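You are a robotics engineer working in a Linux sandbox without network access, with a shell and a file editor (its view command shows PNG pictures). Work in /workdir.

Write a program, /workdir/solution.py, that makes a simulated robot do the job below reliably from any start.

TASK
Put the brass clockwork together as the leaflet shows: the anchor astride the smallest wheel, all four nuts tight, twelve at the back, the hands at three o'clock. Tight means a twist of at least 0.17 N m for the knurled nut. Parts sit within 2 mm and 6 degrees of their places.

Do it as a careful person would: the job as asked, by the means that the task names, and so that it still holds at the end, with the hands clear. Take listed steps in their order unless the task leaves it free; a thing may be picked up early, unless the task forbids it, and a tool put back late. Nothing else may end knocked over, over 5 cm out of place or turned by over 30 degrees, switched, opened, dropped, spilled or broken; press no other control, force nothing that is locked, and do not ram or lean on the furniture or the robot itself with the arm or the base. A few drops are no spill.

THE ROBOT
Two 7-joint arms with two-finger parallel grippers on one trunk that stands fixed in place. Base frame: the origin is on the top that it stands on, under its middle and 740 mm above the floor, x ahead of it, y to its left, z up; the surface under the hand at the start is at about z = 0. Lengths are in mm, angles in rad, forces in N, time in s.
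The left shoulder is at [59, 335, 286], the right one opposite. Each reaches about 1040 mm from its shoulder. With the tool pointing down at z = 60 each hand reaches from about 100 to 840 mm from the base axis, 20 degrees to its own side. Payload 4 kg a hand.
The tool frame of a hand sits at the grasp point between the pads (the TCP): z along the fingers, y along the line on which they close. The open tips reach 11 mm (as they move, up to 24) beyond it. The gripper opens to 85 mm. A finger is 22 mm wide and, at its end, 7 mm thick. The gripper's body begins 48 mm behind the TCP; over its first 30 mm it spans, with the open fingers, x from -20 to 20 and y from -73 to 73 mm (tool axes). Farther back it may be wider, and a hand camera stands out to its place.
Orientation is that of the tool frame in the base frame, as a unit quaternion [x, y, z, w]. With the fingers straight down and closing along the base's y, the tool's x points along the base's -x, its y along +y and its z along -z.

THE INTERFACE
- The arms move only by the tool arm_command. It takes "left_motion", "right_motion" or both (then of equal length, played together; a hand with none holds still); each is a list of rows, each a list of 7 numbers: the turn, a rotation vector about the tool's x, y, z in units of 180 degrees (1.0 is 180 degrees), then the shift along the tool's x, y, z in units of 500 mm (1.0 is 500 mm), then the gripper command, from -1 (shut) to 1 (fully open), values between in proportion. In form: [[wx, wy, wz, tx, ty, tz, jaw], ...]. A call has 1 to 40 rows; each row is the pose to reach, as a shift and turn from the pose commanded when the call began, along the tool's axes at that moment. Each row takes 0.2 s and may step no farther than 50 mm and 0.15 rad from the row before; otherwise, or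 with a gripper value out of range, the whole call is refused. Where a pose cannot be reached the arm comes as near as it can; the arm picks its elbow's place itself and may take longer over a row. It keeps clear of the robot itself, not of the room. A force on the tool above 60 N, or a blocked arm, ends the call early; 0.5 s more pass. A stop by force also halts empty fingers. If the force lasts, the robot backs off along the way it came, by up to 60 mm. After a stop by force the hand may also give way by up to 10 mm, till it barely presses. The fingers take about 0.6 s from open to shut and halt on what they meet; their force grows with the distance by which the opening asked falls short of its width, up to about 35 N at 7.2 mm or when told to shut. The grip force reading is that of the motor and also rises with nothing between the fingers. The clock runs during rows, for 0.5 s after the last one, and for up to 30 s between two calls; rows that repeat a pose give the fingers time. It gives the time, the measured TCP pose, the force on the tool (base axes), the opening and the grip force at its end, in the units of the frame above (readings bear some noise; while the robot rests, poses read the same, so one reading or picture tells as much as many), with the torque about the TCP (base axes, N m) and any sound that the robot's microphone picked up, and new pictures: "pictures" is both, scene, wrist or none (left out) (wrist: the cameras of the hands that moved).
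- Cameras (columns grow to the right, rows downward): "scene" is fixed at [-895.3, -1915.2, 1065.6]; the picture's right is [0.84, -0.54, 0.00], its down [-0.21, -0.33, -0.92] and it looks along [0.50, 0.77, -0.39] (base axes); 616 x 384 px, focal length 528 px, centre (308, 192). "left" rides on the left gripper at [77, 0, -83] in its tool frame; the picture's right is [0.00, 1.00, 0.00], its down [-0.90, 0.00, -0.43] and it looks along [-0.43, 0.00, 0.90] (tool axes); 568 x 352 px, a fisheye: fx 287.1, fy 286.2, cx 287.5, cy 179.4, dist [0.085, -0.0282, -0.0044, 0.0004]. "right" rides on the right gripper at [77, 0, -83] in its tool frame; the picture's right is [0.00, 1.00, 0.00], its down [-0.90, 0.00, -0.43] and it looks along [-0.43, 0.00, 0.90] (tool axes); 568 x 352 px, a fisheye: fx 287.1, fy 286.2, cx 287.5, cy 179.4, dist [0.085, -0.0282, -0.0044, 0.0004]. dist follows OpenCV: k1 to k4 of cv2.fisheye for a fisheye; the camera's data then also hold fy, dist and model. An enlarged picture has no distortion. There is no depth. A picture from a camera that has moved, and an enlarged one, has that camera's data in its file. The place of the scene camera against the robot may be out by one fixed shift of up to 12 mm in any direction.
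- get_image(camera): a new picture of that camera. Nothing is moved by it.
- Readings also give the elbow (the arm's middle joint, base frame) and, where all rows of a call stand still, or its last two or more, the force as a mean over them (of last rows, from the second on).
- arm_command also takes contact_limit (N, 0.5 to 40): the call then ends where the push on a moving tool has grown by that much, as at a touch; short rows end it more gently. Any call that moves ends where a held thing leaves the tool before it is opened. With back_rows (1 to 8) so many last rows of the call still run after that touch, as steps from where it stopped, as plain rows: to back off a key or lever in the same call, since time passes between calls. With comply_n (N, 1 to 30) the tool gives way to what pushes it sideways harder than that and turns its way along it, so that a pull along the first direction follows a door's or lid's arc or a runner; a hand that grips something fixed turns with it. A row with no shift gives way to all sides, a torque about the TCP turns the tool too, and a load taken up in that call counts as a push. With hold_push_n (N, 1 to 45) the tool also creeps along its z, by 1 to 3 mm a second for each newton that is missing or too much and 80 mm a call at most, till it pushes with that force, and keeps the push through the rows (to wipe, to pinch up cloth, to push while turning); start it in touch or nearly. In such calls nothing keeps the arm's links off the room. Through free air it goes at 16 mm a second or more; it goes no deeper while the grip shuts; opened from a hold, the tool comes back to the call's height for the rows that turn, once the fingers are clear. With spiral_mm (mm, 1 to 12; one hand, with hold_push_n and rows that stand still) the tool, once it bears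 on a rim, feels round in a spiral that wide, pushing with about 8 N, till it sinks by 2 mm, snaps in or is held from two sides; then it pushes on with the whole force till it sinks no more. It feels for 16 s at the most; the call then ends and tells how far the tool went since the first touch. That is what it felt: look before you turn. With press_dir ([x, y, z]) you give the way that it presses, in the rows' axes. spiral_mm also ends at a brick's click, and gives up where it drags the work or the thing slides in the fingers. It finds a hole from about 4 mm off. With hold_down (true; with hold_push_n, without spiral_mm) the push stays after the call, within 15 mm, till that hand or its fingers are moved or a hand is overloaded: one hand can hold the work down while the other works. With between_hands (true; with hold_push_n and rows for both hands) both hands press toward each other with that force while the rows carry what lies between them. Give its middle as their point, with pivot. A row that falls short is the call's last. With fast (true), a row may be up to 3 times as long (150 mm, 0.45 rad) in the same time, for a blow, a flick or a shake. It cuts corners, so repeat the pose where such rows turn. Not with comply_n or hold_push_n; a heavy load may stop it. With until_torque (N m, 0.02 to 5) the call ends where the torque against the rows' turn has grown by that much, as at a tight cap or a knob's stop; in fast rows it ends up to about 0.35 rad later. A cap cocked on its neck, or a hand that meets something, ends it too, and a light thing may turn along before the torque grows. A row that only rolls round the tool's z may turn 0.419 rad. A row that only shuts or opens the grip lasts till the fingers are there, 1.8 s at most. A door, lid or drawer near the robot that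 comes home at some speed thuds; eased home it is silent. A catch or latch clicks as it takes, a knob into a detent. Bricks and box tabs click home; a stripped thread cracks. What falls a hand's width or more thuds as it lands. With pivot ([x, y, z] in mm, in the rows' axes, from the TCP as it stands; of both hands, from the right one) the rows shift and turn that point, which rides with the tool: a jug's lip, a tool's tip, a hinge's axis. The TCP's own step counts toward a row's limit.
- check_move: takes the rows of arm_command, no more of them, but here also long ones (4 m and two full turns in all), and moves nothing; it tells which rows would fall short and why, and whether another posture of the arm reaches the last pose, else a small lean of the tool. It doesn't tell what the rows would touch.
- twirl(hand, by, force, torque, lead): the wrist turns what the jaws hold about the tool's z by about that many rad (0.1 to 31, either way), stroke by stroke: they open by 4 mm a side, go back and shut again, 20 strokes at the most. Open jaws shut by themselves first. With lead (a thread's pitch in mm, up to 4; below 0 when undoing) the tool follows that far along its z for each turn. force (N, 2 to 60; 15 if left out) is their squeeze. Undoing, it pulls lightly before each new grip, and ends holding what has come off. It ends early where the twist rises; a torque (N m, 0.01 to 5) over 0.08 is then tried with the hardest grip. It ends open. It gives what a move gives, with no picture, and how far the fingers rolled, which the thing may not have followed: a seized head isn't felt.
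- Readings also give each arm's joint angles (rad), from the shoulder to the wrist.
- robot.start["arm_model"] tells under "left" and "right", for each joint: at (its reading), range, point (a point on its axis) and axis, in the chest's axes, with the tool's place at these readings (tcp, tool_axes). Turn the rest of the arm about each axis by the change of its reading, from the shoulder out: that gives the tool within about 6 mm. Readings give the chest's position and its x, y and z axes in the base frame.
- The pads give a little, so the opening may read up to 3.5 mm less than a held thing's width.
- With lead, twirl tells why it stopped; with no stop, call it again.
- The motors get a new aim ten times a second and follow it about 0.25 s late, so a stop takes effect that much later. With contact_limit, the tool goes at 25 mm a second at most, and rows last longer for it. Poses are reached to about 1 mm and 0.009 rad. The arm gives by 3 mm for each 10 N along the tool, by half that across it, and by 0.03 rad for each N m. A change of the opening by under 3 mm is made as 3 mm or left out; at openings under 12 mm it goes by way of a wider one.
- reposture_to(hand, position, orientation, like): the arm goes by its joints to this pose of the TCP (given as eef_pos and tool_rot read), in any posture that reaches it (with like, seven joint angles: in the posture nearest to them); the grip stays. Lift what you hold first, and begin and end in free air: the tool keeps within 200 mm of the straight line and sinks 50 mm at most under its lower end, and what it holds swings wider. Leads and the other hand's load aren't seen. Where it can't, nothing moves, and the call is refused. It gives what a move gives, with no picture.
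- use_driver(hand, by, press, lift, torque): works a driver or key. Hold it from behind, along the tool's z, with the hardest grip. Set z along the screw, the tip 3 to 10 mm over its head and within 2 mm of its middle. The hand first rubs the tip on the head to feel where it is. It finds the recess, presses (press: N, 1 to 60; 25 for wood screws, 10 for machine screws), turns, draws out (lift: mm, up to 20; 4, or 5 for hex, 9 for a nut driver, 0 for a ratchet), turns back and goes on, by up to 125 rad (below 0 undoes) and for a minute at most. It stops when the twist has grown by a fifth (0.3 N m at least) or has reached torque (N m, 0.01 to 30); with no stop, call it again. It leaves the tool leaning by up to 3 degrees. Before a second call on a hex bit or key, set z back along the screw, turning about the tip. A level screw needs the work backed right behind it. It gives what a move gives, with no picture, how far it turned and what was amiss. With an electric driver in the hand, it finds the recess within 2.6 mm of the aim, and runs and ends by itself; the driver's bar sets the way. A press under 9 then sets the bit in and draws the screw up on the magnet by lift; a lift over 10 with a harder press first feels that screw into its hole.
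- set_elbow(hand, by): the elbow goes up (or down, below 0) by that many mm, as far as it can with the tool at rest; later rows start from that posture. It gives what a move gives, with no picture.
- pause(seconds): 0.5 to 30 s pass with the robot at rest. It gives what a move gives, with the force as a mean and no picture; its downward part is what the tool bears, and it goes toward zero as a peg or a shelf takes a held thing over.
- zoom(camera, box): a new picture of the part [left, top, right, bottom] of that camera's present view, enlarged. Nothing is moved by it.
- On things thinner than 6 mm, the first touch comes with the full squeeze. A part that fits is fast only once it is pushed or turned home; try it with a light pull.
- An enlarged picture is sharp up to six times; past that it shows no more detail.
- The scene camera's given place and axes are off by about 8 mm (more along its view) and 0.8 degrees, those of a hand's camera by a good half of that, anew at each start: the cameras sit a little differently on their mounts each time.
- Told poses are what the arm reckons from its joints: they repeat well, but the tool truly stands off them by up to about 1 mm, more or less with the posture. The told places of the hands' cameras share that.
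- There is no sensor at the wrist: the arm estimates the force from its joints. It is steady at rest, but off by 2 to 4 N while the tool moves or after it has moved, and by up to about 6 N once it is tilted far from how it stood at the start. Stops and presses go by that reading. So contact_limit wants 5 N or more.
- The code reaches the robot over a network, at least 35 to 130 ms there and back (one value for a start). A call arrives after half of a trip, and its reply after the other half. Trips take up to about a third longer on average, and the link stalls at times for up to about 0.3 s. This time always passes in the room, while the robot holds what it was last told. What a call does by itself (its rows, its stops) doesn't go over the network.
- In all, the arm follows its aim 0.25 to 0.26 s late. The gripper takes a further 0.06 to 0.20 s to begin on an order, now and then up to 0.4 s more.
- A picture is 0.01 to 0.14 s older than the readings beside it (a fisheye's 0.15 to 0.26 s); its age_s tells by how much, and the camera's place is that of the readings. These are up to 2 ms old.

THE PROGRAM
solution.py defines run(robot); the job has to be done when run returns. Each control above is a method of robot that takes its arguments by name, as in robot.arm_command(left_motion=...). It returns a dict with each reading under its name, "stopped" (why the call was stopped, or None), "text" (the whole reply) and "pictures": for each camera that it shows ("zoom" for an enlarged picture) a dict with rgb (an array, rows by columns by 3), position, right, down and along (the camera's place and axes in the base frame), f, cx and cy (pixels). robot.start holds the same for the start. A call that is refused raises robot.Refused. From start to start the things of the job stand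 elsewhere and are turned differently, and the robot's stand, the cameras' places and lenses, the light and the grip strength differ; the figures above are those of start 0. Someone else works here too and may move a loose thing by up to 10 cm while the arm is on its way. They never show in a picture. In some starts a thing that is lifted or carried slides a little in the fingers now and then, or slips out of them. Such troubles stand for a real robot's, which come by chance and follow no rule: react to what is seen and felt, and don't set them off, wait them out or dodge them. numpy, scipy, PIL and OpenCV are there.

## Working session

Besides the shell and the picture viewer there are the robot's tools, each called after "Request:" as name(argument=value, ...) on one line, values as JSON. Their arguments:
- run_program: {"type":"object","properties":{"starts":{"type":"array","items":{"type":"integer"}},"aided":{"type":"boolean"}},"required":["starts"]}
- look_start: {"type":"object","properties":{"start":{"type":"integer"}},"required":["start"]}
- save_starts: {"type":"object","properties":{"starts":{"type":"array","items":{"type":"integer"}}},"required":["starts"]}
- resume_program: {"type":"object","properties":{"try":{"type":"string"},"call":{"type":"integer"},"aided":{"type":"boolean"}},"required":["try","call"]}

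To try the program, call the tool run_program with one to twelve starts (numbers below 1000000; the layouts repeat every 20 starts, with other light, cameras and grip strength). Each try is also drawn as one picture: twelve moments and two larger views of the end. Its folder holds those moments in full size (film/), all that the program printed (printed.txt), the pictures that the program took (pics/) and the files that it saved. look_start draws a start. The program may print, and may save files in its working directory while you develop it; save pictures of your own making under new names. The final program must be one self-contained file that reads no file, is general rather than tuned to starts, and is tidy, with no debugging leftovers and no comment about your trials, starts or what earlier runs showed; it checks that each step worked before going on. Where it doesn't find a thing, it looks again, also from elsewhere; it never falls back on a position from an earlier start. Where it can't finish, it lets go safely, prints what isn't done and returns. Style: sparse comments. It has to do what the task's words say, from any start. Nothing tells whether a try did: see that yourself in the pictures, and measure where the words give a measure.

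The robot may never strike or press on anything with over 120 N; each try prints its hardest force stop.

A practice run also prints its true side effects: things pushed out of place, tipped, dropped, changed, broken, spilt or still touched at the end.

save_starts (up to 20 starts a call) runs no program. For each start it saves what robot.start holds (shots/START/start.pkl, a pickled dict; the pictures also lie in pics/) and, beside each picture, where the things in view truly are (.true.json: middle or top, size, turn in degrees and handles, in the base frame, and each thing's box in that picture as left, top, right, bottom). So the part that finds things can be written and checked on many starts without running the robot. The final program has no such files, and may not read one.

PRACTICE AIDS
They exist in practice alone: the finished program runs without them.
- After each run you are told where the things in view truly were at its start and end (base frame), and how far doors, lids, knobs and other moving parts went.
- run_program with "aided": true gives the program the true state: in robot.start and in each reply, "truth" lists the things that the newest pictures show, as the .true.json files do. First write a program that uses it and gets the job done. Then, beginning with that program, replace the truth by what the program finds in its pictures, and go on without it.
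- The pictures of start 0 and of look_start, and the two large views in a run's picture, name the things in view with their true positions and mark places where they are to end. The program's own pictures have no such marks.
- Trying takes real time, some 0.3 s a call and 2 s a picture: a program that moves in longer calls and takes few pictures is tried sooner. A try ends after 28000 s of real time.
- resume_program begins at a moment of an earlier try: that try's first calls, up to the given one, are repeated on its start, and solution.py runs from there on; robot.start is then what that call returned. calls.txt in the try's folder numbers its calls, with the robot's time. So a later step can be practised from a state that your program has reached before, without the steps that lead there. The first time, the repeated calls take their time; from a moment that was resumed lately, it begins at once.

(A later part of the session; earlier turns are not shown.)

Request:
run_program(starts=[136,121,124,127,129,131,132,133,138,139,120])

```text
start 136: the program ran to its end; ended at 2815 s after 1679 calls; force stops 0; side effects: none; picture: runs/032_start136/film.png
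truly, at the start (base frame, mm): movement block middle [235.0, -300.0, 46.0], turned 172.0 degrees; great wheel middle [345.0, -67.0, 33.0], turned -86.0 degrees; centre wheel middle [326.0, 110.0, 25.0], turned -175.0 degrees; third wheel middle [248.0, -53.0, 33.0], turned -174.0 degrees; escape wheel middle [103.0, -108.0, 25.0], turned 0.0 degrees; anchor middle [209.0, 69.0, 33.0], turned -55.0 degrees; pillar middle [89.0, -504.0, 26.0], turned -148.0 degrees; pillar middle [240.0, -529.0, 26.0], turned -161.0 degrees; pillar middle [324.0, -658.0, 26.0], turned -62.0 degrees; pillar middle [60.0, -614.0, 26.0], turned -11.0 degrees; front plate middle [460.0, -556.0, 26.0], turned 100.0 degrees; clock face middle [463.0, -277.0, 7.0], turned -104.0 degrees; hour hand middle [486.0, -139.0, 5.0], turned -13.0 degrees; minute hand middle [469.0, -81.0, 5.0], turned -85.0 degrees; knurled nut middle [401.0, -423.0, 6.0], turned -56.0 degrees; knurled nut middle [278.0, -458.0, 6.0], turned -102.0 degrees
truly, at the end (base frame, mm): movement block middle [234.0, -299.0, 46.0], turned 171.0 degrees; great wheel middle [266.0, -269.0, 53.0], turned -99.0 degrees; centre wheel middle [234.0, -299.0, 53.0], turned 171.0 degrees; third wheel middle [198.0, -313.0, 53.0], turned 50.0 degrees; anchor middle [245.0, -350.0, 53.0], turned 161.0 degrees; pillar middle [309.0, -245.0, 54.0], turned -19.0 degrees; pillar middle [179.0, -222.0, 54.0], turned 13.0 degrees; pillar middle [288.0, -374.0, 54.0], turned -60.0 degrees; pillar middle [157.0, -353.0, 54.0], turned 129.0 degrees; front plate middle [234.0, -299.0, 98.0], turned 81.0 degrees; clock face middle [463.0, -277.0, 7.0], turned -104.0 degrees; hour hand middle [486.0, -139.0, 5.0], turned -13.0 degrees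; minute hand middle [469.0, -81.0, 5.0], turned -85.0 degrees; knurled nut middle [449.0, -699.0, 6.0], turned -39.0 degrees; knurled nut middle [239.0, -699.0, 6.0], turned 142.0 degrees; knurled nut middle [100.0, -594.0, 6.0], turned -39.0 degrees
GAVE UP nut too many setbacks

start 121: the program ran to its end; ended at 1588 s after 537 calls; force stops 0; side effects: none; picture: runs/032_start121/film.png
truly, at the start (base frame, mm): movement block middle [279.0, -25.0, 46.0], turned -92.0 degrees; great wheel middle [290.0, 154.0, 33.0], turned -86.0 degrees; centre wheel middle [311.0, 379.0, 25.0], turned -10.0 degrees; third wheel middle [196.0, 136.0, 33.0], turned -86.0 degrees; escape wheel middle [265.0, 253.0, 33.0], turned 111.0 degrees; anchor middle [197.0, 284.0, 33.0], turned 4.0 degrees; pillar middle [228.0, -181.0, 26.0], turned -154.0 degrees; pillar middle [119.0, 17.0, 26.0], turned -97.0 degrees; pillar middle [464.0, -179.0, 26.0], turned 79.0 degrees; front plate middle [274.0, -372.0, 24.0], turned 85.0 degrees; clock face middle [455.0, -40.0, 7.0], turned -90.0 degrees; hour hand middle [434.0, 152.0, 5.0], turned -50.0 degrees; minute hand middle [416.0, 274.0, 5.0], turned 9.0 degrees; knurled nut middle [265.0, -234.0, 6.0], turned -177.0 degrees; knurled nut middle [244.0, -326.0, 6.0], turned -88.0 degrees; clockwork leaflet middle [632.0, -88.0, 133.0], turned -89.0 degrees
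truly, at the end (base frame, mm): movement block middle [279.0, -25.0, 46.0], turned -92.0 degrees; great wheel middle [245.0, 5.0, 53.0], turned -122.0 degrees; centre wheel middle [279.0, -25.0, 53.0], turned -47.0 degrees; third wheel middle [298.0, -58.0, 53.0], turned -107.0 degrees; escape wheel middle [322.0, -36.0, 53.0], turned 104.0 degrees; anchor middle [328.0, -7.0, 53.0], turned -102.0 degrees; pillar middle [210.0, -89.0, 54.0], turned 109.0 degrees; pillar middle [343.0, -93.0, 54.0], turned -127.0 degrees; pillar middle [347.0, 39.0, 54.0], turned -82.0 degrees; pillar middle [215.0, 43.0, 54.0], turned 125.0 degrees; front plate middle [278.0, -25.0, 97.0], turned 88.0 degrees; clock face middle [278.0, -25.0, 88.0], turned -92.0 degrees; hour hand middle [278.0, -40.0, 100.0], turned 178.0 degrees; minute hand middle [302.0, -26.0, 109.0], turned -92.0 degrees; knurled nut middle [343.0, -93.0, 88.0], turned 171.0 degrees; knurled nut middle [347.0, 39.0, 88.0], turned 73.0 degrees
ALL DONE

start 124: the program ran to its end; ended at 1533 s after 475 calls; force stops 0; side effects: none; picture: runs/032_start124/film.png
truly, at the start (base frame, mm): movement block middle [320.0, 0.0, 46.0], turned -90.0 degrees; great wheel middle [439.0, 178.0, 25.0], turned 11.0 degrees; centre wheel middle [472.0, 324.0, 25.0], turned 29.0 degrees; third wheel middle [338.0, 153.0, 33.0], turned -52.0 degrees; escape wheel middle [260.0, 265.0, 33.0], turned -90.0 degrees; anchor middle [328.0, 395.0, 25.0], turned 138.0 degrees; pillar middle [173.0, -68.0, 26.0], turned 173.0 degrees; pillar middle [134.0, -15.0, 26.0], turned -85.0 degrees; pillar middle [541.0, -164.0, 26.0], turned -14.0 degrees; pillar middle [274.0, -311.0, 26.0], turned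 -7.0 degrees; front plate middle [446.0, -309.0, 26.0], turned -102.0 degrees; clock face middle [497.0, 8.0, 7.0], turned -85.0 degrees; hour hand middle [523.0, 181.0, 5.0], turned -160.0 degrees; minute hand middle [573.0, 291.0, 5.0], turned -81.0 degrees; knurled nut middle [215.0, -199.0, 6.0], turned 51.0 degrees; knurled nut middle [306.0, -140.0, 6.0], turned -109.0 degrees
truly, at the end (base frame, mm): movement block middle [320.0, 0.0, 46.0], turned -90.0 degrees; great wheel middle [285.0, 28.0, 53.0], turned 15.0 degrees; centre wheel middle [320.0, 0.0, 53.0], turned -45.0 degrees; third wheel middle [340.0, -33.0, 53.0], turned -90.0 degrees; escape wheel middle [363.0, -9.0, 53.0], turned -135.0 degrees; anchor middle [368.0, 19.0, 53.0], turned -100.0 degrees; pillar middle [386.0, -66.0, 53.0], turned 113.0 degrees; pillar middle [386.0, 67.0, 54.0], turned -114.0 degrees; pillar middle [254.0, 66.0, 54.0], turned -7.0 degrees; pillar middle [253.0, -66.0, 54.0], turned 22.0 degrees; front plate middle [320.0, 0.0, 97.0], turned -91.0 degrees; clock face middle [320.0, 0.0, 88.0], turned -91.0 degrees; hour hand middle [321.0, -15.0, 100.0], turned 180.0 degrees; minute hand middle [344.0, -1.0, 109.0], turned -91.0 degrees; knurled nut middle [386.0, 66.0, 88.0], turned 62.0 degrees; knurled nut middle [385.0, -66.0, 88.0], turned -138.0 degrees
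ALL DONE

start 127: the program ran to its end; ended at 1757 s after 589 calls; force stops 0; side effects: none; picture: runs/032_start127/film.png
truly, at the start (base frame, mm): movement block middle [165.0, 87.0, 46.0], turned -178.0 degrees; great wheel middle [289.0, 307.0, 33.0], turned -60.0 degrees; centre wheel middle [312.0, 518.0, 25.0], turned 116.0 degrees; third wheel middle [149.0, 249.0, 33.0], turned 142.0 degrees; escape wheel middle [193.0, 353.0, 33.0], turned -104.0 degrees; anchor middle [187.0, 481.0, 11.0], turned 28.0 degrees; pillar middle [180.0, -113.0, 26.0], turned 126.0 degrees; pillar middle [196.0, -50.0, 26.0], turned 168.0 degrees; pillar middle [238.0, -352.0, 26.0], turned -136.0 degrees; pillar middle [465.0, 58.0, 26.0], turned 165.0 degrees; front plate middle [372.0, -224.0, 25.0], turned -64.0 degrees; clock face middle [368.0, 113.0, 7.0], turned -80.0 degrees; hour hand middle [480.0, 234.0, 5.0], turned -87.0 degrees; minute hand middle [447.0, 338.0, 5.0], turned -47.0 degrees; knurled nut middle [307.0, 13.0, 6.0], turned -83.0 degrees; knurled nut middle [238.0, -55.0, 6.0], turned -105.0 degrees
truly, at the end (base frame, mm): movement block middle [196.0, 89.0, 46.0], turned -91.0 degrees; great wheel middle [162.0, 116.0, 53.0], turned -105.0 degrees; centre wheel middle [197.0, 88.0, 53.0], turned -1.0 degrees; third wheel middle [216.0, 55.0, 53.0], turned -105.0 degrees; escape wheel middle [240.0, 79.0, 53.0], turned -61.0 degrees; anchor middle [246.0, 108.0, 53.0], turned -100.0 degrees; pillar middle [262.0, 154.0, 54.0], turned 126.0 degrees; pillar middle [262.0, 22.0, 54.0], turned -175.0 degrees; pillar middle [130.0, 23.0, 54.0], turned -122.0 degrees; pillar middle [131.0, 155.0, 54.0], turned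 -180.0 degrees; front plate middle [197.0, 88.0, 97.0], turned 0.0 degrees; clock face middle [197.0, 89.0, 88.0], turned -90.0 degrees; hour hand middle [197.0, 73.0, 100.0], turned 180.0 degrees; minute hand middle [220.0, 89.0, 109.0], turned -90.0 degrees; knurled nut middle [262.0, 22.0, 88.0], turned -141.0 degrees; knurled nut middle [263.0, 154.0, 88.0], turned -103.0 degrees
ALL DONE

start 129: the program ran to its end; ended at 1676 s after 536 calls; force stops 0; side effects: none; picture: runs/032_start129/film.png
truly, at the start (base frame, mm): movement block middle [561.0, 17.0, 46.0], turned -179.0 degrees; great wheel middle [733.0, -52.0, 33.0], turned 52.0 degrees; centre wheel middle [908.0, -47.0, 33.0], turned 10.0 degrees; third wheel middle [682.0, 213.0, 25.0], turned 54.0 degrees; escape wheel middle [842.0, 147.0, 25.0], turned 135.0 degrees; anchor middle [905.0, 24.0, 33.0], turned 63.0 degrees; pillar middle [292.0, 243.0, 26.0], turned -112.0 degrees; pillar middle [194.0, 53.0, 26.0], turned -95.0 degrees; pillar middle [530.0, 150.0, 26.0], turned 49.0 degrees; pillar middle [245.0, 230.0, 26.0], turned -1.0 degrees; front plate middle [203.0, -108.0, 26.0], turned -16.0 degrees; clock face middle [547.0, -159.0, 7.0], turned 179.0 degrees; hour hand middle [669.0, -123.0, 5.0], turned -151.0 degrees; minute hand middle [780.0, -171.0, 5.0], turned -55.0 degrees; knurled nut middle [362.0, 117.0, 6.0], turned 49.0 degrees; knurled nut middle [406.0, 216.0, 6.0], turned -87.0 degrees
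truly, at the end (base frame, mm): movement block middle [561.0, 17.0, 46.0], turned -179.0 degrees; great wheel middle [588.0, 53.0, 53.0], turned 47.0 degrees; centre wheel middle [561.0, 17.0, 53.0], turned 31.0 degrees; third wheel middle [529.0, -3.0, 53.0], turned 47.0 degrees; escape wheel middle [553.0, -26.0, 53.0], turned 91.0 degrees; anchor middle [581.0, -31.0, 53.0], turned 171.0 degrees; pillar middle [628.0, -47.0, 54.0], turned -156.0 degrees; pillar middle [626.0, 85.0, 54.0], turned -64.0 degrees; pillar middle [497.0, -49.0, 54.0], turned 80.0 degrees; pillar middle [494.0, 82.0, 54.0], turned -22.0 degrees; front plate middle [561.0, 17.0, 97.0], turned 1.0 degrees; clock face middle [561.0, 17.0, 88.0], turned -179.0 degrees; hour hand middle [547.0, 17.0, 100.0], turned 91.0 degrees; minute hand middle [562.0, -7.0, 109.0], turned -179.0 degrees; knurled nut middle [628.0, -47.0, 88.0], turned 11.0 degrees; knurled nut middle [626.0, 85.0, 88.0], turned -88.0 degrees
ALL DONE

start 131: the program ran to its end; ended at 1719 s after 592 calls; force stops 0; side effects: none; picture: runs/032_start131/film.png
truly, at the start (base frame, mm): movement block middle [261.0, -4.0, 46.0], turned 175.0 degrees; great wheel middle [367.0, 180.0, 33.0], turned 55.0 degrees; centre wheel middle [361.0, 416.0, 25.0], turned 166.0 degrees; third wheel middle [271.0, 162.0, 33.0], turned -97.0 degrees; escape wheel middle [222.0, 245.0, 33.0], turned -83.0 degrees; anchor middle [136.0, 408.0, 25.0], turned -59.0 degrees; pillar middle [455.0, -117.0, 26.0], turned -92.0 degrees; pillar middle [156.0, -293.0, 26.0], turned 7.0 degrees; pillar middle [56.0, -115.0, 26.0], turned -149.0 degrees; pillar middle [212.0, -332.0, 26.0], turned -147.0 degrees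; front plate middle [426.0, -282.0, 27.0], turned 111.0 degrees; clock face middle [471.0, -18.0, 7.0], turned -82.0 degrees; hour hand middle [500.0, 151.0, 5.0], turned -93.0 degrees; minute hand middle [533.0, 205.0, 5.0], turned 96.0 degrees; knurled nut middle [257.0, -142.0, 6.0], turned 140.0 degrees; knurled nut middle [194.0, -148.0, 6.0], turned -95.0 degrees
truly, at the end (base frame, mm): movement block middle [263.0, -4.0, 46.0], turned -92.0 degrees; great wheel middle [230.0, 26.0, 53.0], turned -2.0 degrees; centre wheel middle [263.0, -3.0, 53.0], turned 133.0 degrees; third wheel middle [283.0, -37.0, 53.0], turned -151.0 degrees; escape wheel middle [307.0, -14.0, 53.0], turned -122.0 degrees; pillar middle [327.0, -71.0, 54.0], turned -128.0 degrees; pillar middle [331.0, 61.0, 54.0], turned 155.0 degrees; pillar middle [195.0, -67.0, 54.0], turned -175.0 degrees; front plate middle [264.0, -4.0, 97.0], turned 178.0 degrees; clock face middle [264.0, -5.0, 88.0], turned -93.0 degrees; hour hand middle [264.0, -18.0, 100.0], turned 177.0 degrees; minute hand middle [287.0, -5.0, 109.0], turned -92.0 degrees; knurled nut middle [327.0, -72.0, 88.0], turned 112.0 degrees; knurled nut middle [332.0, 60.0, 88.0], turned -79.0 degrees; knurled nut middle [200.0, 65.0, 88.0], turned 177.0 degrees; knurled nut middle [195.0, -67.0, 88.0], turned -52.0 degrees
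ALL DONE

start 132: the program ran to its end; ended at 1710 s after 526 calls; force stops 0; side effects: none; picture: runs/032_start132/film.png
truly, at the start (base frame, mm): movement block middle [540.0, 179.0, 46.0], turned 117.0 degrees; great wheel middle [681.0, -71.0, 29.0], turned 76.0 degrees; centre wheel middle [881.0, -18.0, 33.0], turned -30.0 degrees; third wheel middle [728.0, 47.0, 33.0], turned 73.0 degrees; escape wheel middle [771.0, 247.0, 25.0], turned 153.0 degrees; anchor middle [921.0, 154.0, 25.0], turned -169.0 degrees; pillar middle [177.0, -20.0, 26.0], turned 77.0 degrees; pillar middle [268.0, 244.0, 26.0], turned -154.0 degrees; pillar middle [352.0, 234.0, 26.0], turned 105.0 degrees; pillar middle [217.0, 37.0, 26.0], turned 107.0 degrees; front plate middle [376.0, -66.0, 27.0], turned 170.0 degrees; clock face middle [557.0, -130.0, 7.0], turned 178.0 degrees; hour hand middle [657.0, -163.0, 5.0], turned -172.0 degrees; minute hand middle [814.0, -135.0, 5.0], turned -123.0 degrees; knurled nut middle [342.0, 73.0, 6.0], turned 14.0 degrees; knurled nut middle [349.0, 154.0, 6.0], turned -61.0 degrees
truly, at the end (base frame, mm): movement block middle [542.0, 180.0, 46.0], turned 178.0 degrees; great wheel middle [571.0, 213.0, 53.0], turned 104.0 degrees; third wheel middle [508.0, 160.0, 53.0], turned 104.0 degrees; escape wheel middle [532.0, 137.0, 53.0], turned 133.0 degrees; anchor middle [560.0, 131.0, 53.0], turned 168.0 degrees; pillar middle [478.0, 248.0, 54.0], turned 139.0 degrees; pillar middle [606.0, 112.0, 54.0], turned -154.0 degrees; pillar middle [474.0, 116.0, 54.0], turned 142.0 degrees; pillar middle [609.0, 244.0, 54.0], turned -151.0 degrees; front plate middle [542.0, 180.0, 97.0], turned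 -91.0 degrees; clock face middle [542.0, 179.0, 88.0], turned 178.0 degrees; hour hand middle [527.0, 180.0, 100.0], turned 88.0 degrees; minute hand middle [541.0, 156.0, 109.0], turned 179.0 degrees; knurled nut middle [606.0, 112.0, 88.0], turned 27.0 degrees; knurled nut middle [474.0, 116.0, 88.0], turned -63.0 degrees; knurled nut middle [609.0, 244.0, 88.0], turned -91.0 degrees
ALL DONE

start 133: the program ran to its end; ended at 2305 s after 1011 calls; force stops 0; side effects: none; picture: runs/032_start133/film.png
truly, at the start (base frame, mm): movement block middle [311.0, 82.0, 46.0], turned -91.0 degrees; great wheel middle [403.0, 306.0, 33.0], turned -98.0 degrees; centre wheel middle [432.0, 484.0, 25.0], turned -115.0 degrees; third wheel middle [291.0, 298.0, 33.0], turned -34.0 degrees; escape wheel middle [152.0, 286.0, 25.0], turned -71.0 degrees; anchor middle [163.0, 423.0, 25.0], turned 95.0 degrees; pillar middle [148.0, 217.0, 26.0], turned 171.0 degrees; pillar middle [297.0, -120.0, 26.0], turned 170.0 degrees; pillar middle [106.0, -229.0, 26.0], turned 155.0 degrees; pillar middle [251.0, -182.0, 26.0], turned -177.0 degrees; front plate middle [446.0, -119.0, 27.0], turned -92.0 degrees; clock face middle [497.0, 111.0, 7.0], turned -80.0 degrees; hour hand middle [454.0, 219.0, 5.0], turned -53.0 degrees; minute hand middle [509.0, 374.0, 5.0], turned -117.0 degrees; knurled nut middle [171.0, -59.0, 6.0], turned -10.0 degrees; knurled nut middle [329.0, -73.0, 6.0], turned -8.0 degrees
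truly, at the end (base frame, mm): movement block middle [311.0, 82.0, 46.0], turned -91.0 degrees; great wheel middle [277.0, 111.0, 53.0], turned -167.0 degrees; centre wheel middle [310.0, 82.0, 53.0], turned -166.0 degrees; third wheel middle [330.0, 49.0, 53.0], turned -106.0 degrees; escape wheel middle [355.0, 72.0, 53.0], turned -31.0 degrees; anchor middle [360.0, 100.0, 53.0], turned -101.0 degrees; pillar middle [378.0, 147.0, 54.0], turned -113.0 degrees; pillar middle [376.0, 15.0, 54.0], turned -169.0 degrees; pillar middle [243.0, 17.0, 54.0], turned 110.0 degrees; pillar middle [246.0, 149.0, 54.0], turned -159.0 degrees; front plate middle [312.0, 81.0, 98.0], turned -91.0 degrees; clock face middle [497.0, 111.0, 7.0], turned -80.0 degrees; hour hand middle [454.0, 219.0, 5.0], turned -53.0 degrees; minute hand middle [509.0, 374.0, 5.0], turned -117.0 degrees; knurled nut middle [378.0, 147.0, 88.0], turned 27.0 degrees; knurled nut middle [376.0, 15.0, 88.0], turned -21.0 degrees
GAVE UP nut too many setbacks

start 138: the program ran to its end; ended at 1561 s after 495 calls; force stops 0; side effects: none; picture: runs/032_start138/film.png
truly, at the start (base frame, mm): movement block middle [540.0, 34.0, 46.0], turned 177.0 degrees; great wheel middle [725.0, 94.0, 33.0], turned 164.0 degrees; centre wheel middle [856.0, -139.0, 25.0], turned -12.0 degrees; third wheel middle [714.0, 220.0, 33.0], turned 103.0 degrees; escape wheel middle [806.0, 203.0, 33.0], turned -70.0 degrees; anchor middle [888.0, 117.0, 33.0], turned 112.0 degrees; pillar middle [221.0, 73.0, 26.0], turned 125.0 degrees; pillar middle [563.0, 206.0, 26.0], turned -54.0 degrees; pillar middle [468.0, 272.0, 26.0], turned -130.0 degrees; pillar middle [130.0,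 75.0, 26.0], turned -174.0 degrees; front plate middle [248.0, -94.0, 27.0], turned -85.0 degrees; clock face middle [501.0, -154.0, 7.0], turned -101.0 degrees; hour hand middle [658.0, -187.0, 5.0], turned -157.0 degrees; minute hand middle [721.0, -44.0, 5.0], turned -40.0 degrees; knurled nut middle [396.0, 107.0, 6.0], turned -106.0 degrees; knurled nut middle [395.0, 174.0, 6.0], turned -167.0 degrees
truly, at the end (base frame, mm): movement block middle [539.0, 34.0, 46.0], turned 177.0 degrees; great wheel middle [569.0, 67.0, 53.0], turned 162.0 degrees; centre wheel middle [540.0, 35.0, 53.0], turned 27.0 degrees; third wheel middle [506.0, 16.0, 53.0], turned 102.0 degrees; escape wheel middle [527.0, -9.0, 53.0], turned -109.0 degrees; anchor middle [556.0, -15.0, 53.0], turned 166.0 degrees; pillar middle [609.0, 97.0, 54.0], turned 152.0 degrees; pillar middle [469.0, -28.0, 54.0], turned -27.0 degrees; pillar middle [601.0, -35.0, 54.0], turned -146.0 degrees; pillar middle [477.0, 103.0, 54.0], turned -102.0 degrees; front plate middle [540.0, 34.0, 97.0], turned -3.0 degrees; clock face middle [540.0, 34.0, 88.0], turned 177.0 degrees; hour hand middle [526.0, 35.0, 100.0], turned 85.0 degrees; minute hand middle [538.0, 10.0, 109.0], turned 177.0 degrees; knurled nut middle [470.0, -28.0, 88.0], turned -119.0 degrees; knurled nut middle [601.0, -35.0, 88.0], turned 176.0 degrees
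ALL DONE

start 139: the program ran to its end; ended at 1593 s after 521 calls; force stops 0; side effects: none; picture: runs/032_start139/film.png
truly, at the start (base frame, mm): movement block middle [327.0, 90.0, 46.0], turned -93.0 degrees; great wheel middle [499.0, 189.0, 25.0], turned -62.0 degrees; centre wheel middle [449.0, 417.0, 23.0], turned 43.0 degrees; third wheel middle [216.0, 273.0, 20.0], turned 33.0 degrees; escape wheel middle [314.0, 382.0, 33.0], turned 66.0 degrees; anchor middle [289.0, 545.0, 25.0], turned 16.0 degrees; pillar middle [90.0, 103.0, 26.0], turned -176.0 degrees; pillar middle [199.0, -118.0, 26.0], turned -142.0 degrees; pillar middle [34.0, -205.0, 26.0], turned 98.0 degrees; pillar middle [192.0, 128.0, 26.0], turned 171.0 degrees; front plate middle [399.0, -217.0, 26.0], turned 164.0 degrees; clock face middle [505.0, 23.0, 7.0], turned -92.0 degrees; hour hand middle [482.0, 257.0, 5.0], turned -99.0 degrees; minute hand middle [499.0, 312.0, 5.0], turned 95.0 degrees; knurled nut middle [166.0, 40.0, 6.0], turned -89.0 degrees; knurled nut middle [308.0, -77.0, 6.0], turned 82.0 degrees
truly, at the end (base frame, mm): movement block middle [326.0, 91.0, 46.0], turned -94.0 degrees; great wheel middle [294.0, 120.0, 53.0], turned -93.0 degrees; centre wheel middle [327.0, 90.0, 53.0], turned 26.0 degrees; third wheel middle [344.0, 56.0, 53.0], turned 87.0 degrees; escape wheel middle [369.0, 79.0, 53.0], turned 87.0 degrees; anchor middle [376.0, 107.0, 53.0], turned -104.0 degrees; pillar middle [396.0, 152.0, 54.0], turned 179.0 degrees; pillar middle [265.0, 161.0, 54.0], turned -116.0 degrees; pillar middle [388.0, 21.0, 54.0], turned -177.0 degrees; front plate middle [327.0, 90.0, 97.0], turned 176.0 degrees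; clock face middle [327.0, 89.0, 88.0], turned -94.0 degrees; hour hand middle [326.0, 75.0, 100.0], turned 177.0 degrees; minute hand middle [350.0, 88.0, 109.0], turned -93.0 degrees; knurled nut middle [396.0, 152.0, 88.0], turned -59.0 degrees; knurled nut middle [388.0, 21.0, 88.0], turned 67.0 degrees; knurled nut middle [265.0, 161.0, 88.0], turned -95.0 degrees
ALL DONE

start 120: the program ran to its end; ended at 1643 s after 548 calls; force stops 0; side effects: none; picture: runs/032_start120/film.png
truly, at the start (base frame, mm): movement block middle [331.0, -4.0, 46.0], turned -91.0 degrees; great wheel middle [406.0, 210.0, 33.0], turned 145.0 degrees; centre wheel middle [385.0, 341.0, 33.0], turned -122.0 degrees; third wheel middle [248.0, 155.0, 20.0], turned -113.0 degrees; escape wheel middle [285.0, 252.0, 33.0], turned 20.0 degrees; anchor middle [52.0, 236.0, 25.0], turned -143.0 degrees; pillar middle [149.0, -53.0, 26.0], turned -173.0 degrees; pillar middle [120.0, -379.0, 26.0], turned 42.0 degrees; pillar middle [249.0, -262.0, 26.0], turned 98.0 degrees; pillar middle [341.0, -153.0, 26.0], turned 146.0 degrees; front plate middle [475.0, -246.0, 27.0], turned -80.0 degrees; clock face middle [507.0, 36.0, 7.0], turned -91.0 degrees; hour hand middle [536.0, 141.0, 5.0], turned 94.0 degrees; minute hand middle [520.0, 263.0, 5.0], turned -69.0 degrees; knurled nut middle [93.0, -26.0, 6.0], turned -23.0 degrees; knurled nut middle [90.0, -119.0, 6.0], turned 59.0 degrees
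truly, at the end (base frame, mm): movement block middle [330.0, -4.0, 46.0], turned -91.0 degrees; great wheel middle [296.0, 25.0, 53.0], turned 134.0 degrees; centre wheel middle [330.0, -3.0, 53.0], turned -166.0 degrees; third wheel middle [350.0, -37.0, 53.0], turned -106.0 degrees; escape wheel middle [374.0, -13.0, 53.0], turned -1.0 degrees; anchor middle [379.0, 15.0, 53.0], turned -100.0 degrees; pillar middle [397.0, 62.0, 54.0], turned -174.0 degrees; pillar middle [263.0, -69.0, 54.0], turned 111.0 degrees; pillar middle [265.0, 64.0, 54.0], turned 127.0 degrees; pillar middle [396.0, -70.0, 54.0], turned 112.0 degrees; front plate middle [331.0, -3.0, 97.0], turned -91.0 degrees; clock face middle [330.0, -3.0, 88.0], turned -91.0 degrees; hour hand middle [330.0, -18.0, 100.0], turned 179.0 degrees; minute hand middle [354.0, -3.0, 109.0], turned -91.0 degrees; knurled nut middle [397.0, 61.0, 88.0], turned -37.0 degrees; knurled nut middle [263.0, -69.0, 88.0], turned 69.0 degrees
ALL DONE
```

```bash
cd /workdir; N=16 W=90 ./sb 032
```

```text
## 032_start120 1639.8  2835 
## 032_start121 1585.0  2644 
 [13] Setback: the nut is not where it was
 [13] Setback: the nut left the fingers
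## 032_start124 1529.6  2616 
## 032_start127 1753.4  2788 
 [4] Setback: the anchor left the fingers
 [14] Setback: the dial is not where it was
## 032_start129 1672.8  2900 
 [10] Setback: the nut is not on its seat
## 032_start131 1715.2  2853 
 [13] Setback: the nut is not where it was
## 032_start132 1706.6  2889 
 [] Viewpoint given up: no free way for the left arm
## 032_start133 2301.0  3044 
 2   [6] Setback: the pillar left the fingers
 2   [12] Setback: the nut is not on its seat
 [12] Setback: the nut is not where it was
 [12] Setback: the nut left the fingers
 [12] Setback: the nut is not where it was
 [12] Viewpoint given up: no free way for the right arm
 [12] Setback: the nut is not where it was
 [12] !! right reposture_to was refused: it found no way there; nothing moved [ 1.21 516. 342.5
 [12] Setback: the nut left the fingers
 2   [12] Setback: the block was not where it had been
 [12] Setback: the nut is not on its seat
 5   [12] Setback: the nut is not where it was
## 032_start136 2807.9  2997 
 [S] !! left the arm fell short | from [ -1.3 681.33 56.4 -1.5 -0. -0.01] to [ -1.3 681.33 78.
 [S] Setback: the arm fell short
 [S] !! left the arm fell short | from [ -1.3 681.08 56.8 -1.5 -0. -0.01] to [ -1.3 681.08 78.
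 [S] Setback: the arm fell short
 [S] !! left the arm fell short | from [ -1.3 680.66 56.3 -1.5 -0. 0. ] to [ -1.3 680.66 78.3 
 [S] Setback: the arm fell short
 [S] !! left the arm fell short | from [ -1.3 680.03 56.3 -1.51 -0.01 -0. ] to [ -1.3 680.03 7
 [S] Setback: the arm fell short
 [S] !! left the arm fell short | from [ -1.32 669.87 58.3 0.94 0. -0. ] to [ -1.32 669.87 80.
 [S] Setback: the arm fell short
 [S] !! left the arm fell short | from [ -1.32 670.06 58.8 0.96 0. 0. ] to [ -1.32 670.06 80.8
 [S] Setback: the arm fell short
 [2] Setback: the third wheel is not where it was
 3   [5] Setback: no free way for the left arm
 [7] Setback: the pillar left the fingers
 5   [10] Setback: the nut does not come to hand
## 032_start138 1557.1  2653 
 [13] Setback: the nut is not where it was
## 032_start139 1589.4  2660 
```

```bash
cd /workdir; sed -n '/checkpoint 12/,$p' runs/032_start133/log.txt | cut -c1-150 | head -130
```

```text
1111.0  1811 == checkpoint 12 after call 407
1111.0  1812 plan nut: direct 2.6 relay inf
1120.0  1819    [v131 take_stock left]
1120.0  1820    [v132 take_stock left]
1120.0  1821 nut: share 0.76 presence 0.96 tilt 0.000 moved [-0.05 -0.1   0.75  0.02  0.    0.  ]
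1122.2  1823    [v133 approach left]
1122.2  1823 nut: share 0.75 presence 1.00 tilt 0.019 moved [-0.12  0.19 -0.78 17.54  6.9  -0.  ]
1122.2  1823 grip: left last True lean 0.00 tool 0.02
1127.5  1827 gripped 23.2 19.5 [1.0, -2.2, 0.9] [ 0.09 -0.17 -0.19 -0.   -0.01  0.01]
1133.5  1836    [v134 gauge left]
1133.5  1836 nut in hand: share 0.61 0.77 moved [ -0.03   0.34  -0.92  -0.34 -13.58  -0.  ]
1133.5  1838    [v135 sight_seat left]
1133.5  1838 block: share 0.62 moved [ 4.21 -1.05  0.08  0.    0.    0.57]
1133.5  1839    [v136 sight_seat left]
1133.5  1839 guide: share 0.34 moved [-0.02 -0.11 -0.    0.   -0.    0.22]
1141.2  1850 lowered True [-0.01 -0.8  10.49  0.   -0.   -0.  ] [-0.6, -0.3, 1.4]
1149.7  1883 felt [-2.91  3.    6.99 -0.01 -0.   -0.01] [1.2, -0.3, 1.9] ['the left tool went since the first touch: [-3.0, 3.6, -3.6]', 'stopped in r
1152.5  1887    [v137 sits_right left]
1152.5  1887 nut: share 0.29 presence 0.71 tilt 0.000 moved [-1.69  0.42 -1.8   0.    0.   -0.  ]
1152.5  1887 confirm [ 0.    0.    0.    0.    0.   -0.01]
1163.7  1895    [v138 sits_right right]
1163.7  1895 nut: share 0.13 presence 0.71 tilt 0.000 moved [-0.93 -0.22  0.4  -0.    0.   -0.  ]
1163.7  1895 confirm [ 0.    0.    0.    0.    0.   -0.01]
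1165.4  1897    [v139 search_near right]
1167.7  1900    [v140 search_near right]
1167.7  1901 Setback: the nut is not on its seat
1167.7  1902 plan nut: direct 3.1 relay inf
1184.2  1914    [v141 take_stock left]
1184.2  1916    [v142 take_stock left]
1184.2  1916 nut: share 0.75 presence 0.99 tilt 0.000 moved [-0.51  0.04  0.45  0.05  0.    0.  ]
1186.5  1918    [v143 approach left]
1186.5  1918 nut: share 0.79 presence 0.99 tilt 0.000 moved [-0.39 -0.26  0.66 -0.   -0.   -0.  ]
1186.5  1919 grip: left last True lean 0.00 tool 0.00
1191.7  1923 gripped 24.8 20.0 [1.4, 0.0, 1.0] [ 0.21  0.19 -0.51 -0.   -0.   -0.  ]
1198.8  1932    [v144 gauge left]
1198.8  1932 nut in hand: share 0.73 0.73 moved [ 0.18  0.62  0.08  0.    0.   -0.  ]
1198.8  1933    [v145 sight_seat left]
1198.8  1933 block: share 0.75 moved [ 3.46 -5.51  0.01  0.    0.    0.62]
1198.8  1935    [v146 sight_seat left]
1198.8  1935 guide: share 0.00 moved [0. 0. 0. 0. 0. 0.]
1206.1  1961 lowered True [ 0.35 -1.51 15.55 -0.    0.    0.  ] [-0.6, -1.8, 3.8]
1223.3  2033 felt [  7.25 -15.41  -2.15   0.01  -0.01   0.01] [0.5, -1.0, 3.4] ['the left tool went since the first touch: [7.1, -14.1, -17.3]', 'stop
1226.2  2039    [v147 sits_right left]
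1226.2  2039 nut: share 0.11 presence 0.29 tilt 0.000 moved [ 0.24  0.04  0.06 -0.    0.   -0.  ]
1226.2  2039 confirm [0.   0.   0.   0.   0.   0.01]
1238.8  2048    [v148 sits_right right]
1238.8  2048 nut: share 0.09 presence 0.48 tilt 0.000 moved [-1.61  0.37 -0.18  0.   -0.   -0.  ]
1238.8  2048 confirm [0.   0.   0.   0.   0.   0.01]
1240.5  2050    [v149 search_near right]
1243.2  2053    [v150 search_near right]
1243.2  2054 Setback: the nut is not on its seat
1245.3  2056    [v151 take_stock right]
1245.3  2058    [v152 take_stock right]
1245.3  2058 nut: share 0.23 presence 0.29 tilt 0.000 moved [ 0.38  1.77  0.39  0.04 -0.03 -0.  ]
1248.2  2060    [v153 search_near right]
1250.8  2063    [v154 search_near right]
1250.8  2064 Setback: the nut is not where it was
1263.5  2072    [v155 survey left]
1282.0  2086    [v156 survey right]
1298.5  2098    [v157 survey left]
1302.0  2102    [v158 survey left]
1305.8  2106    [v159 survey right]
1309.4  2109    [v160 survey left]
1318.1  2116    [v161 survey left]
1327.5  2123    [v162 survey right]
1330.6  2126    [v163 survey left]
1333.2  2129    [v164 survey left]
1337.0  2132    [v165 survey left]
1343.1  2137    [v166 survey right]
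1346.0  2140    [v167 survey right]
1349.5  2143    [v168 survey right]
1352.9  2146    [v169 survey right]
1357.3  2150    [v170 take_stock left]
1357.3  2152    [v171 take_stock left]
1357.3  2153 nut: share 0.89 presence 0.98 tilt 0.000 moved [ 0.44 -0.17  1.3  -0.   -0.05 -0.  ]
1357.3  2153 plan nut: direct 4.2 relay inf
1363.4  2157    [v172 take_stock left]
1363.4  2159    [v173 take_stock left]
1363.4  2160 nut: share 0.90 presence 0.98 tilt 0.028 moved [ 0.12  0.44 -0.55 26.76 -6.51 -0.  ]
1366.2  2162    [v174 approach left]
1366.2  2162 nut: share 0.98 presence 0.99 tilt 0.026 moved [-0.23 -0.28  0.11 -1.11 12.68  0.33]
1366.2  2162 grip: left last True lean 0.00 tool 0.03
1371.6  2169 gripped 23.6 19.6 [1.6, 3.2, 0.8] [-1.09 -0.06 -0.37  0.    0.   -0.01]
1372.5  2172 Setback: the nut left the fingers
1374.0  2174    [v175 search_near left]
1377.8  2178    [v176 search_near left]
1388.8  2188    [v177 take_stock right]
1392.7  2191    [v178 search_near right]
1395.2  2194    [v179 search_near right]
1395.2  2195 Setback: the nut is not where it was
1399.1  2198    [v180 survey right]
1399.1  2200 Viewpoint given up: no free way for the right arm
1406.2  2206    [v181 survey right]
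1417.1  2215    [v182 survey left]
1421.1  2219    [v183 survey left]
1425.8  2223    [v184 survey left]
1428.2  2226    [v185 survey left]
1432.0  2231    [v186 survey left]
1441.0  2238    [v187 survey right]
1444.0  2241    [v188 survey left]
1449.8  2246    [v189 survey left]
1452.6  2249    [v190 survey left]
1458.8  2254    [v191 survey right]
1462.5  2258    [v192 survey right]
1467.3  2262    [v193 survey right]
1470.8  2265    [v194 survey right]
1474.5  2269    [v195 take_stock right]
1474.5  2272    [v196 take_stock right]
1474.5  2272 nut: share 0.34 presence 0.22 tilt 1.531 moved [ -0.93  -4.09   0.64 -11.14 -14.85  56.72]
1477.9  2275    [v197 search_near right]
1481.7  2279    [v198 search_near right]
1481.7  2280 Setback: the nut is not where it was
1484.7  2283    [v199 survey right]
1492.6  2290    [v200 survey right]
1495.9  2294    [v201 survey right]
1499.5  2298    [v202 survey left]
1511.1  2308    [v203 survey left]
1514.0  2311    [v204 survey left]
1517.6  2314    [v205 survey left]
1527.2  2322    [v206 survey right]
1532.2  2326    [v207 survey left]
1535.7  2330    [v208 survey left]
1539.0  2333    [v209 survey left]
1544.2  2338    [v210 survey right]
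1549.0  2342    [v211 survey right]
1551.7  2345    [v212 survey right]
1554.7  2348    [v213 survey right]
1558.7  2352    [v214 take_stock right]
1558.7  2355    [v215 take_stock right]
1558.7  2355 nut: share 0.67 presence 0.76 tilt 1.576 moved [ -0.87  -1.77  -3.09 -20.24 -12.73  -7.79]
```

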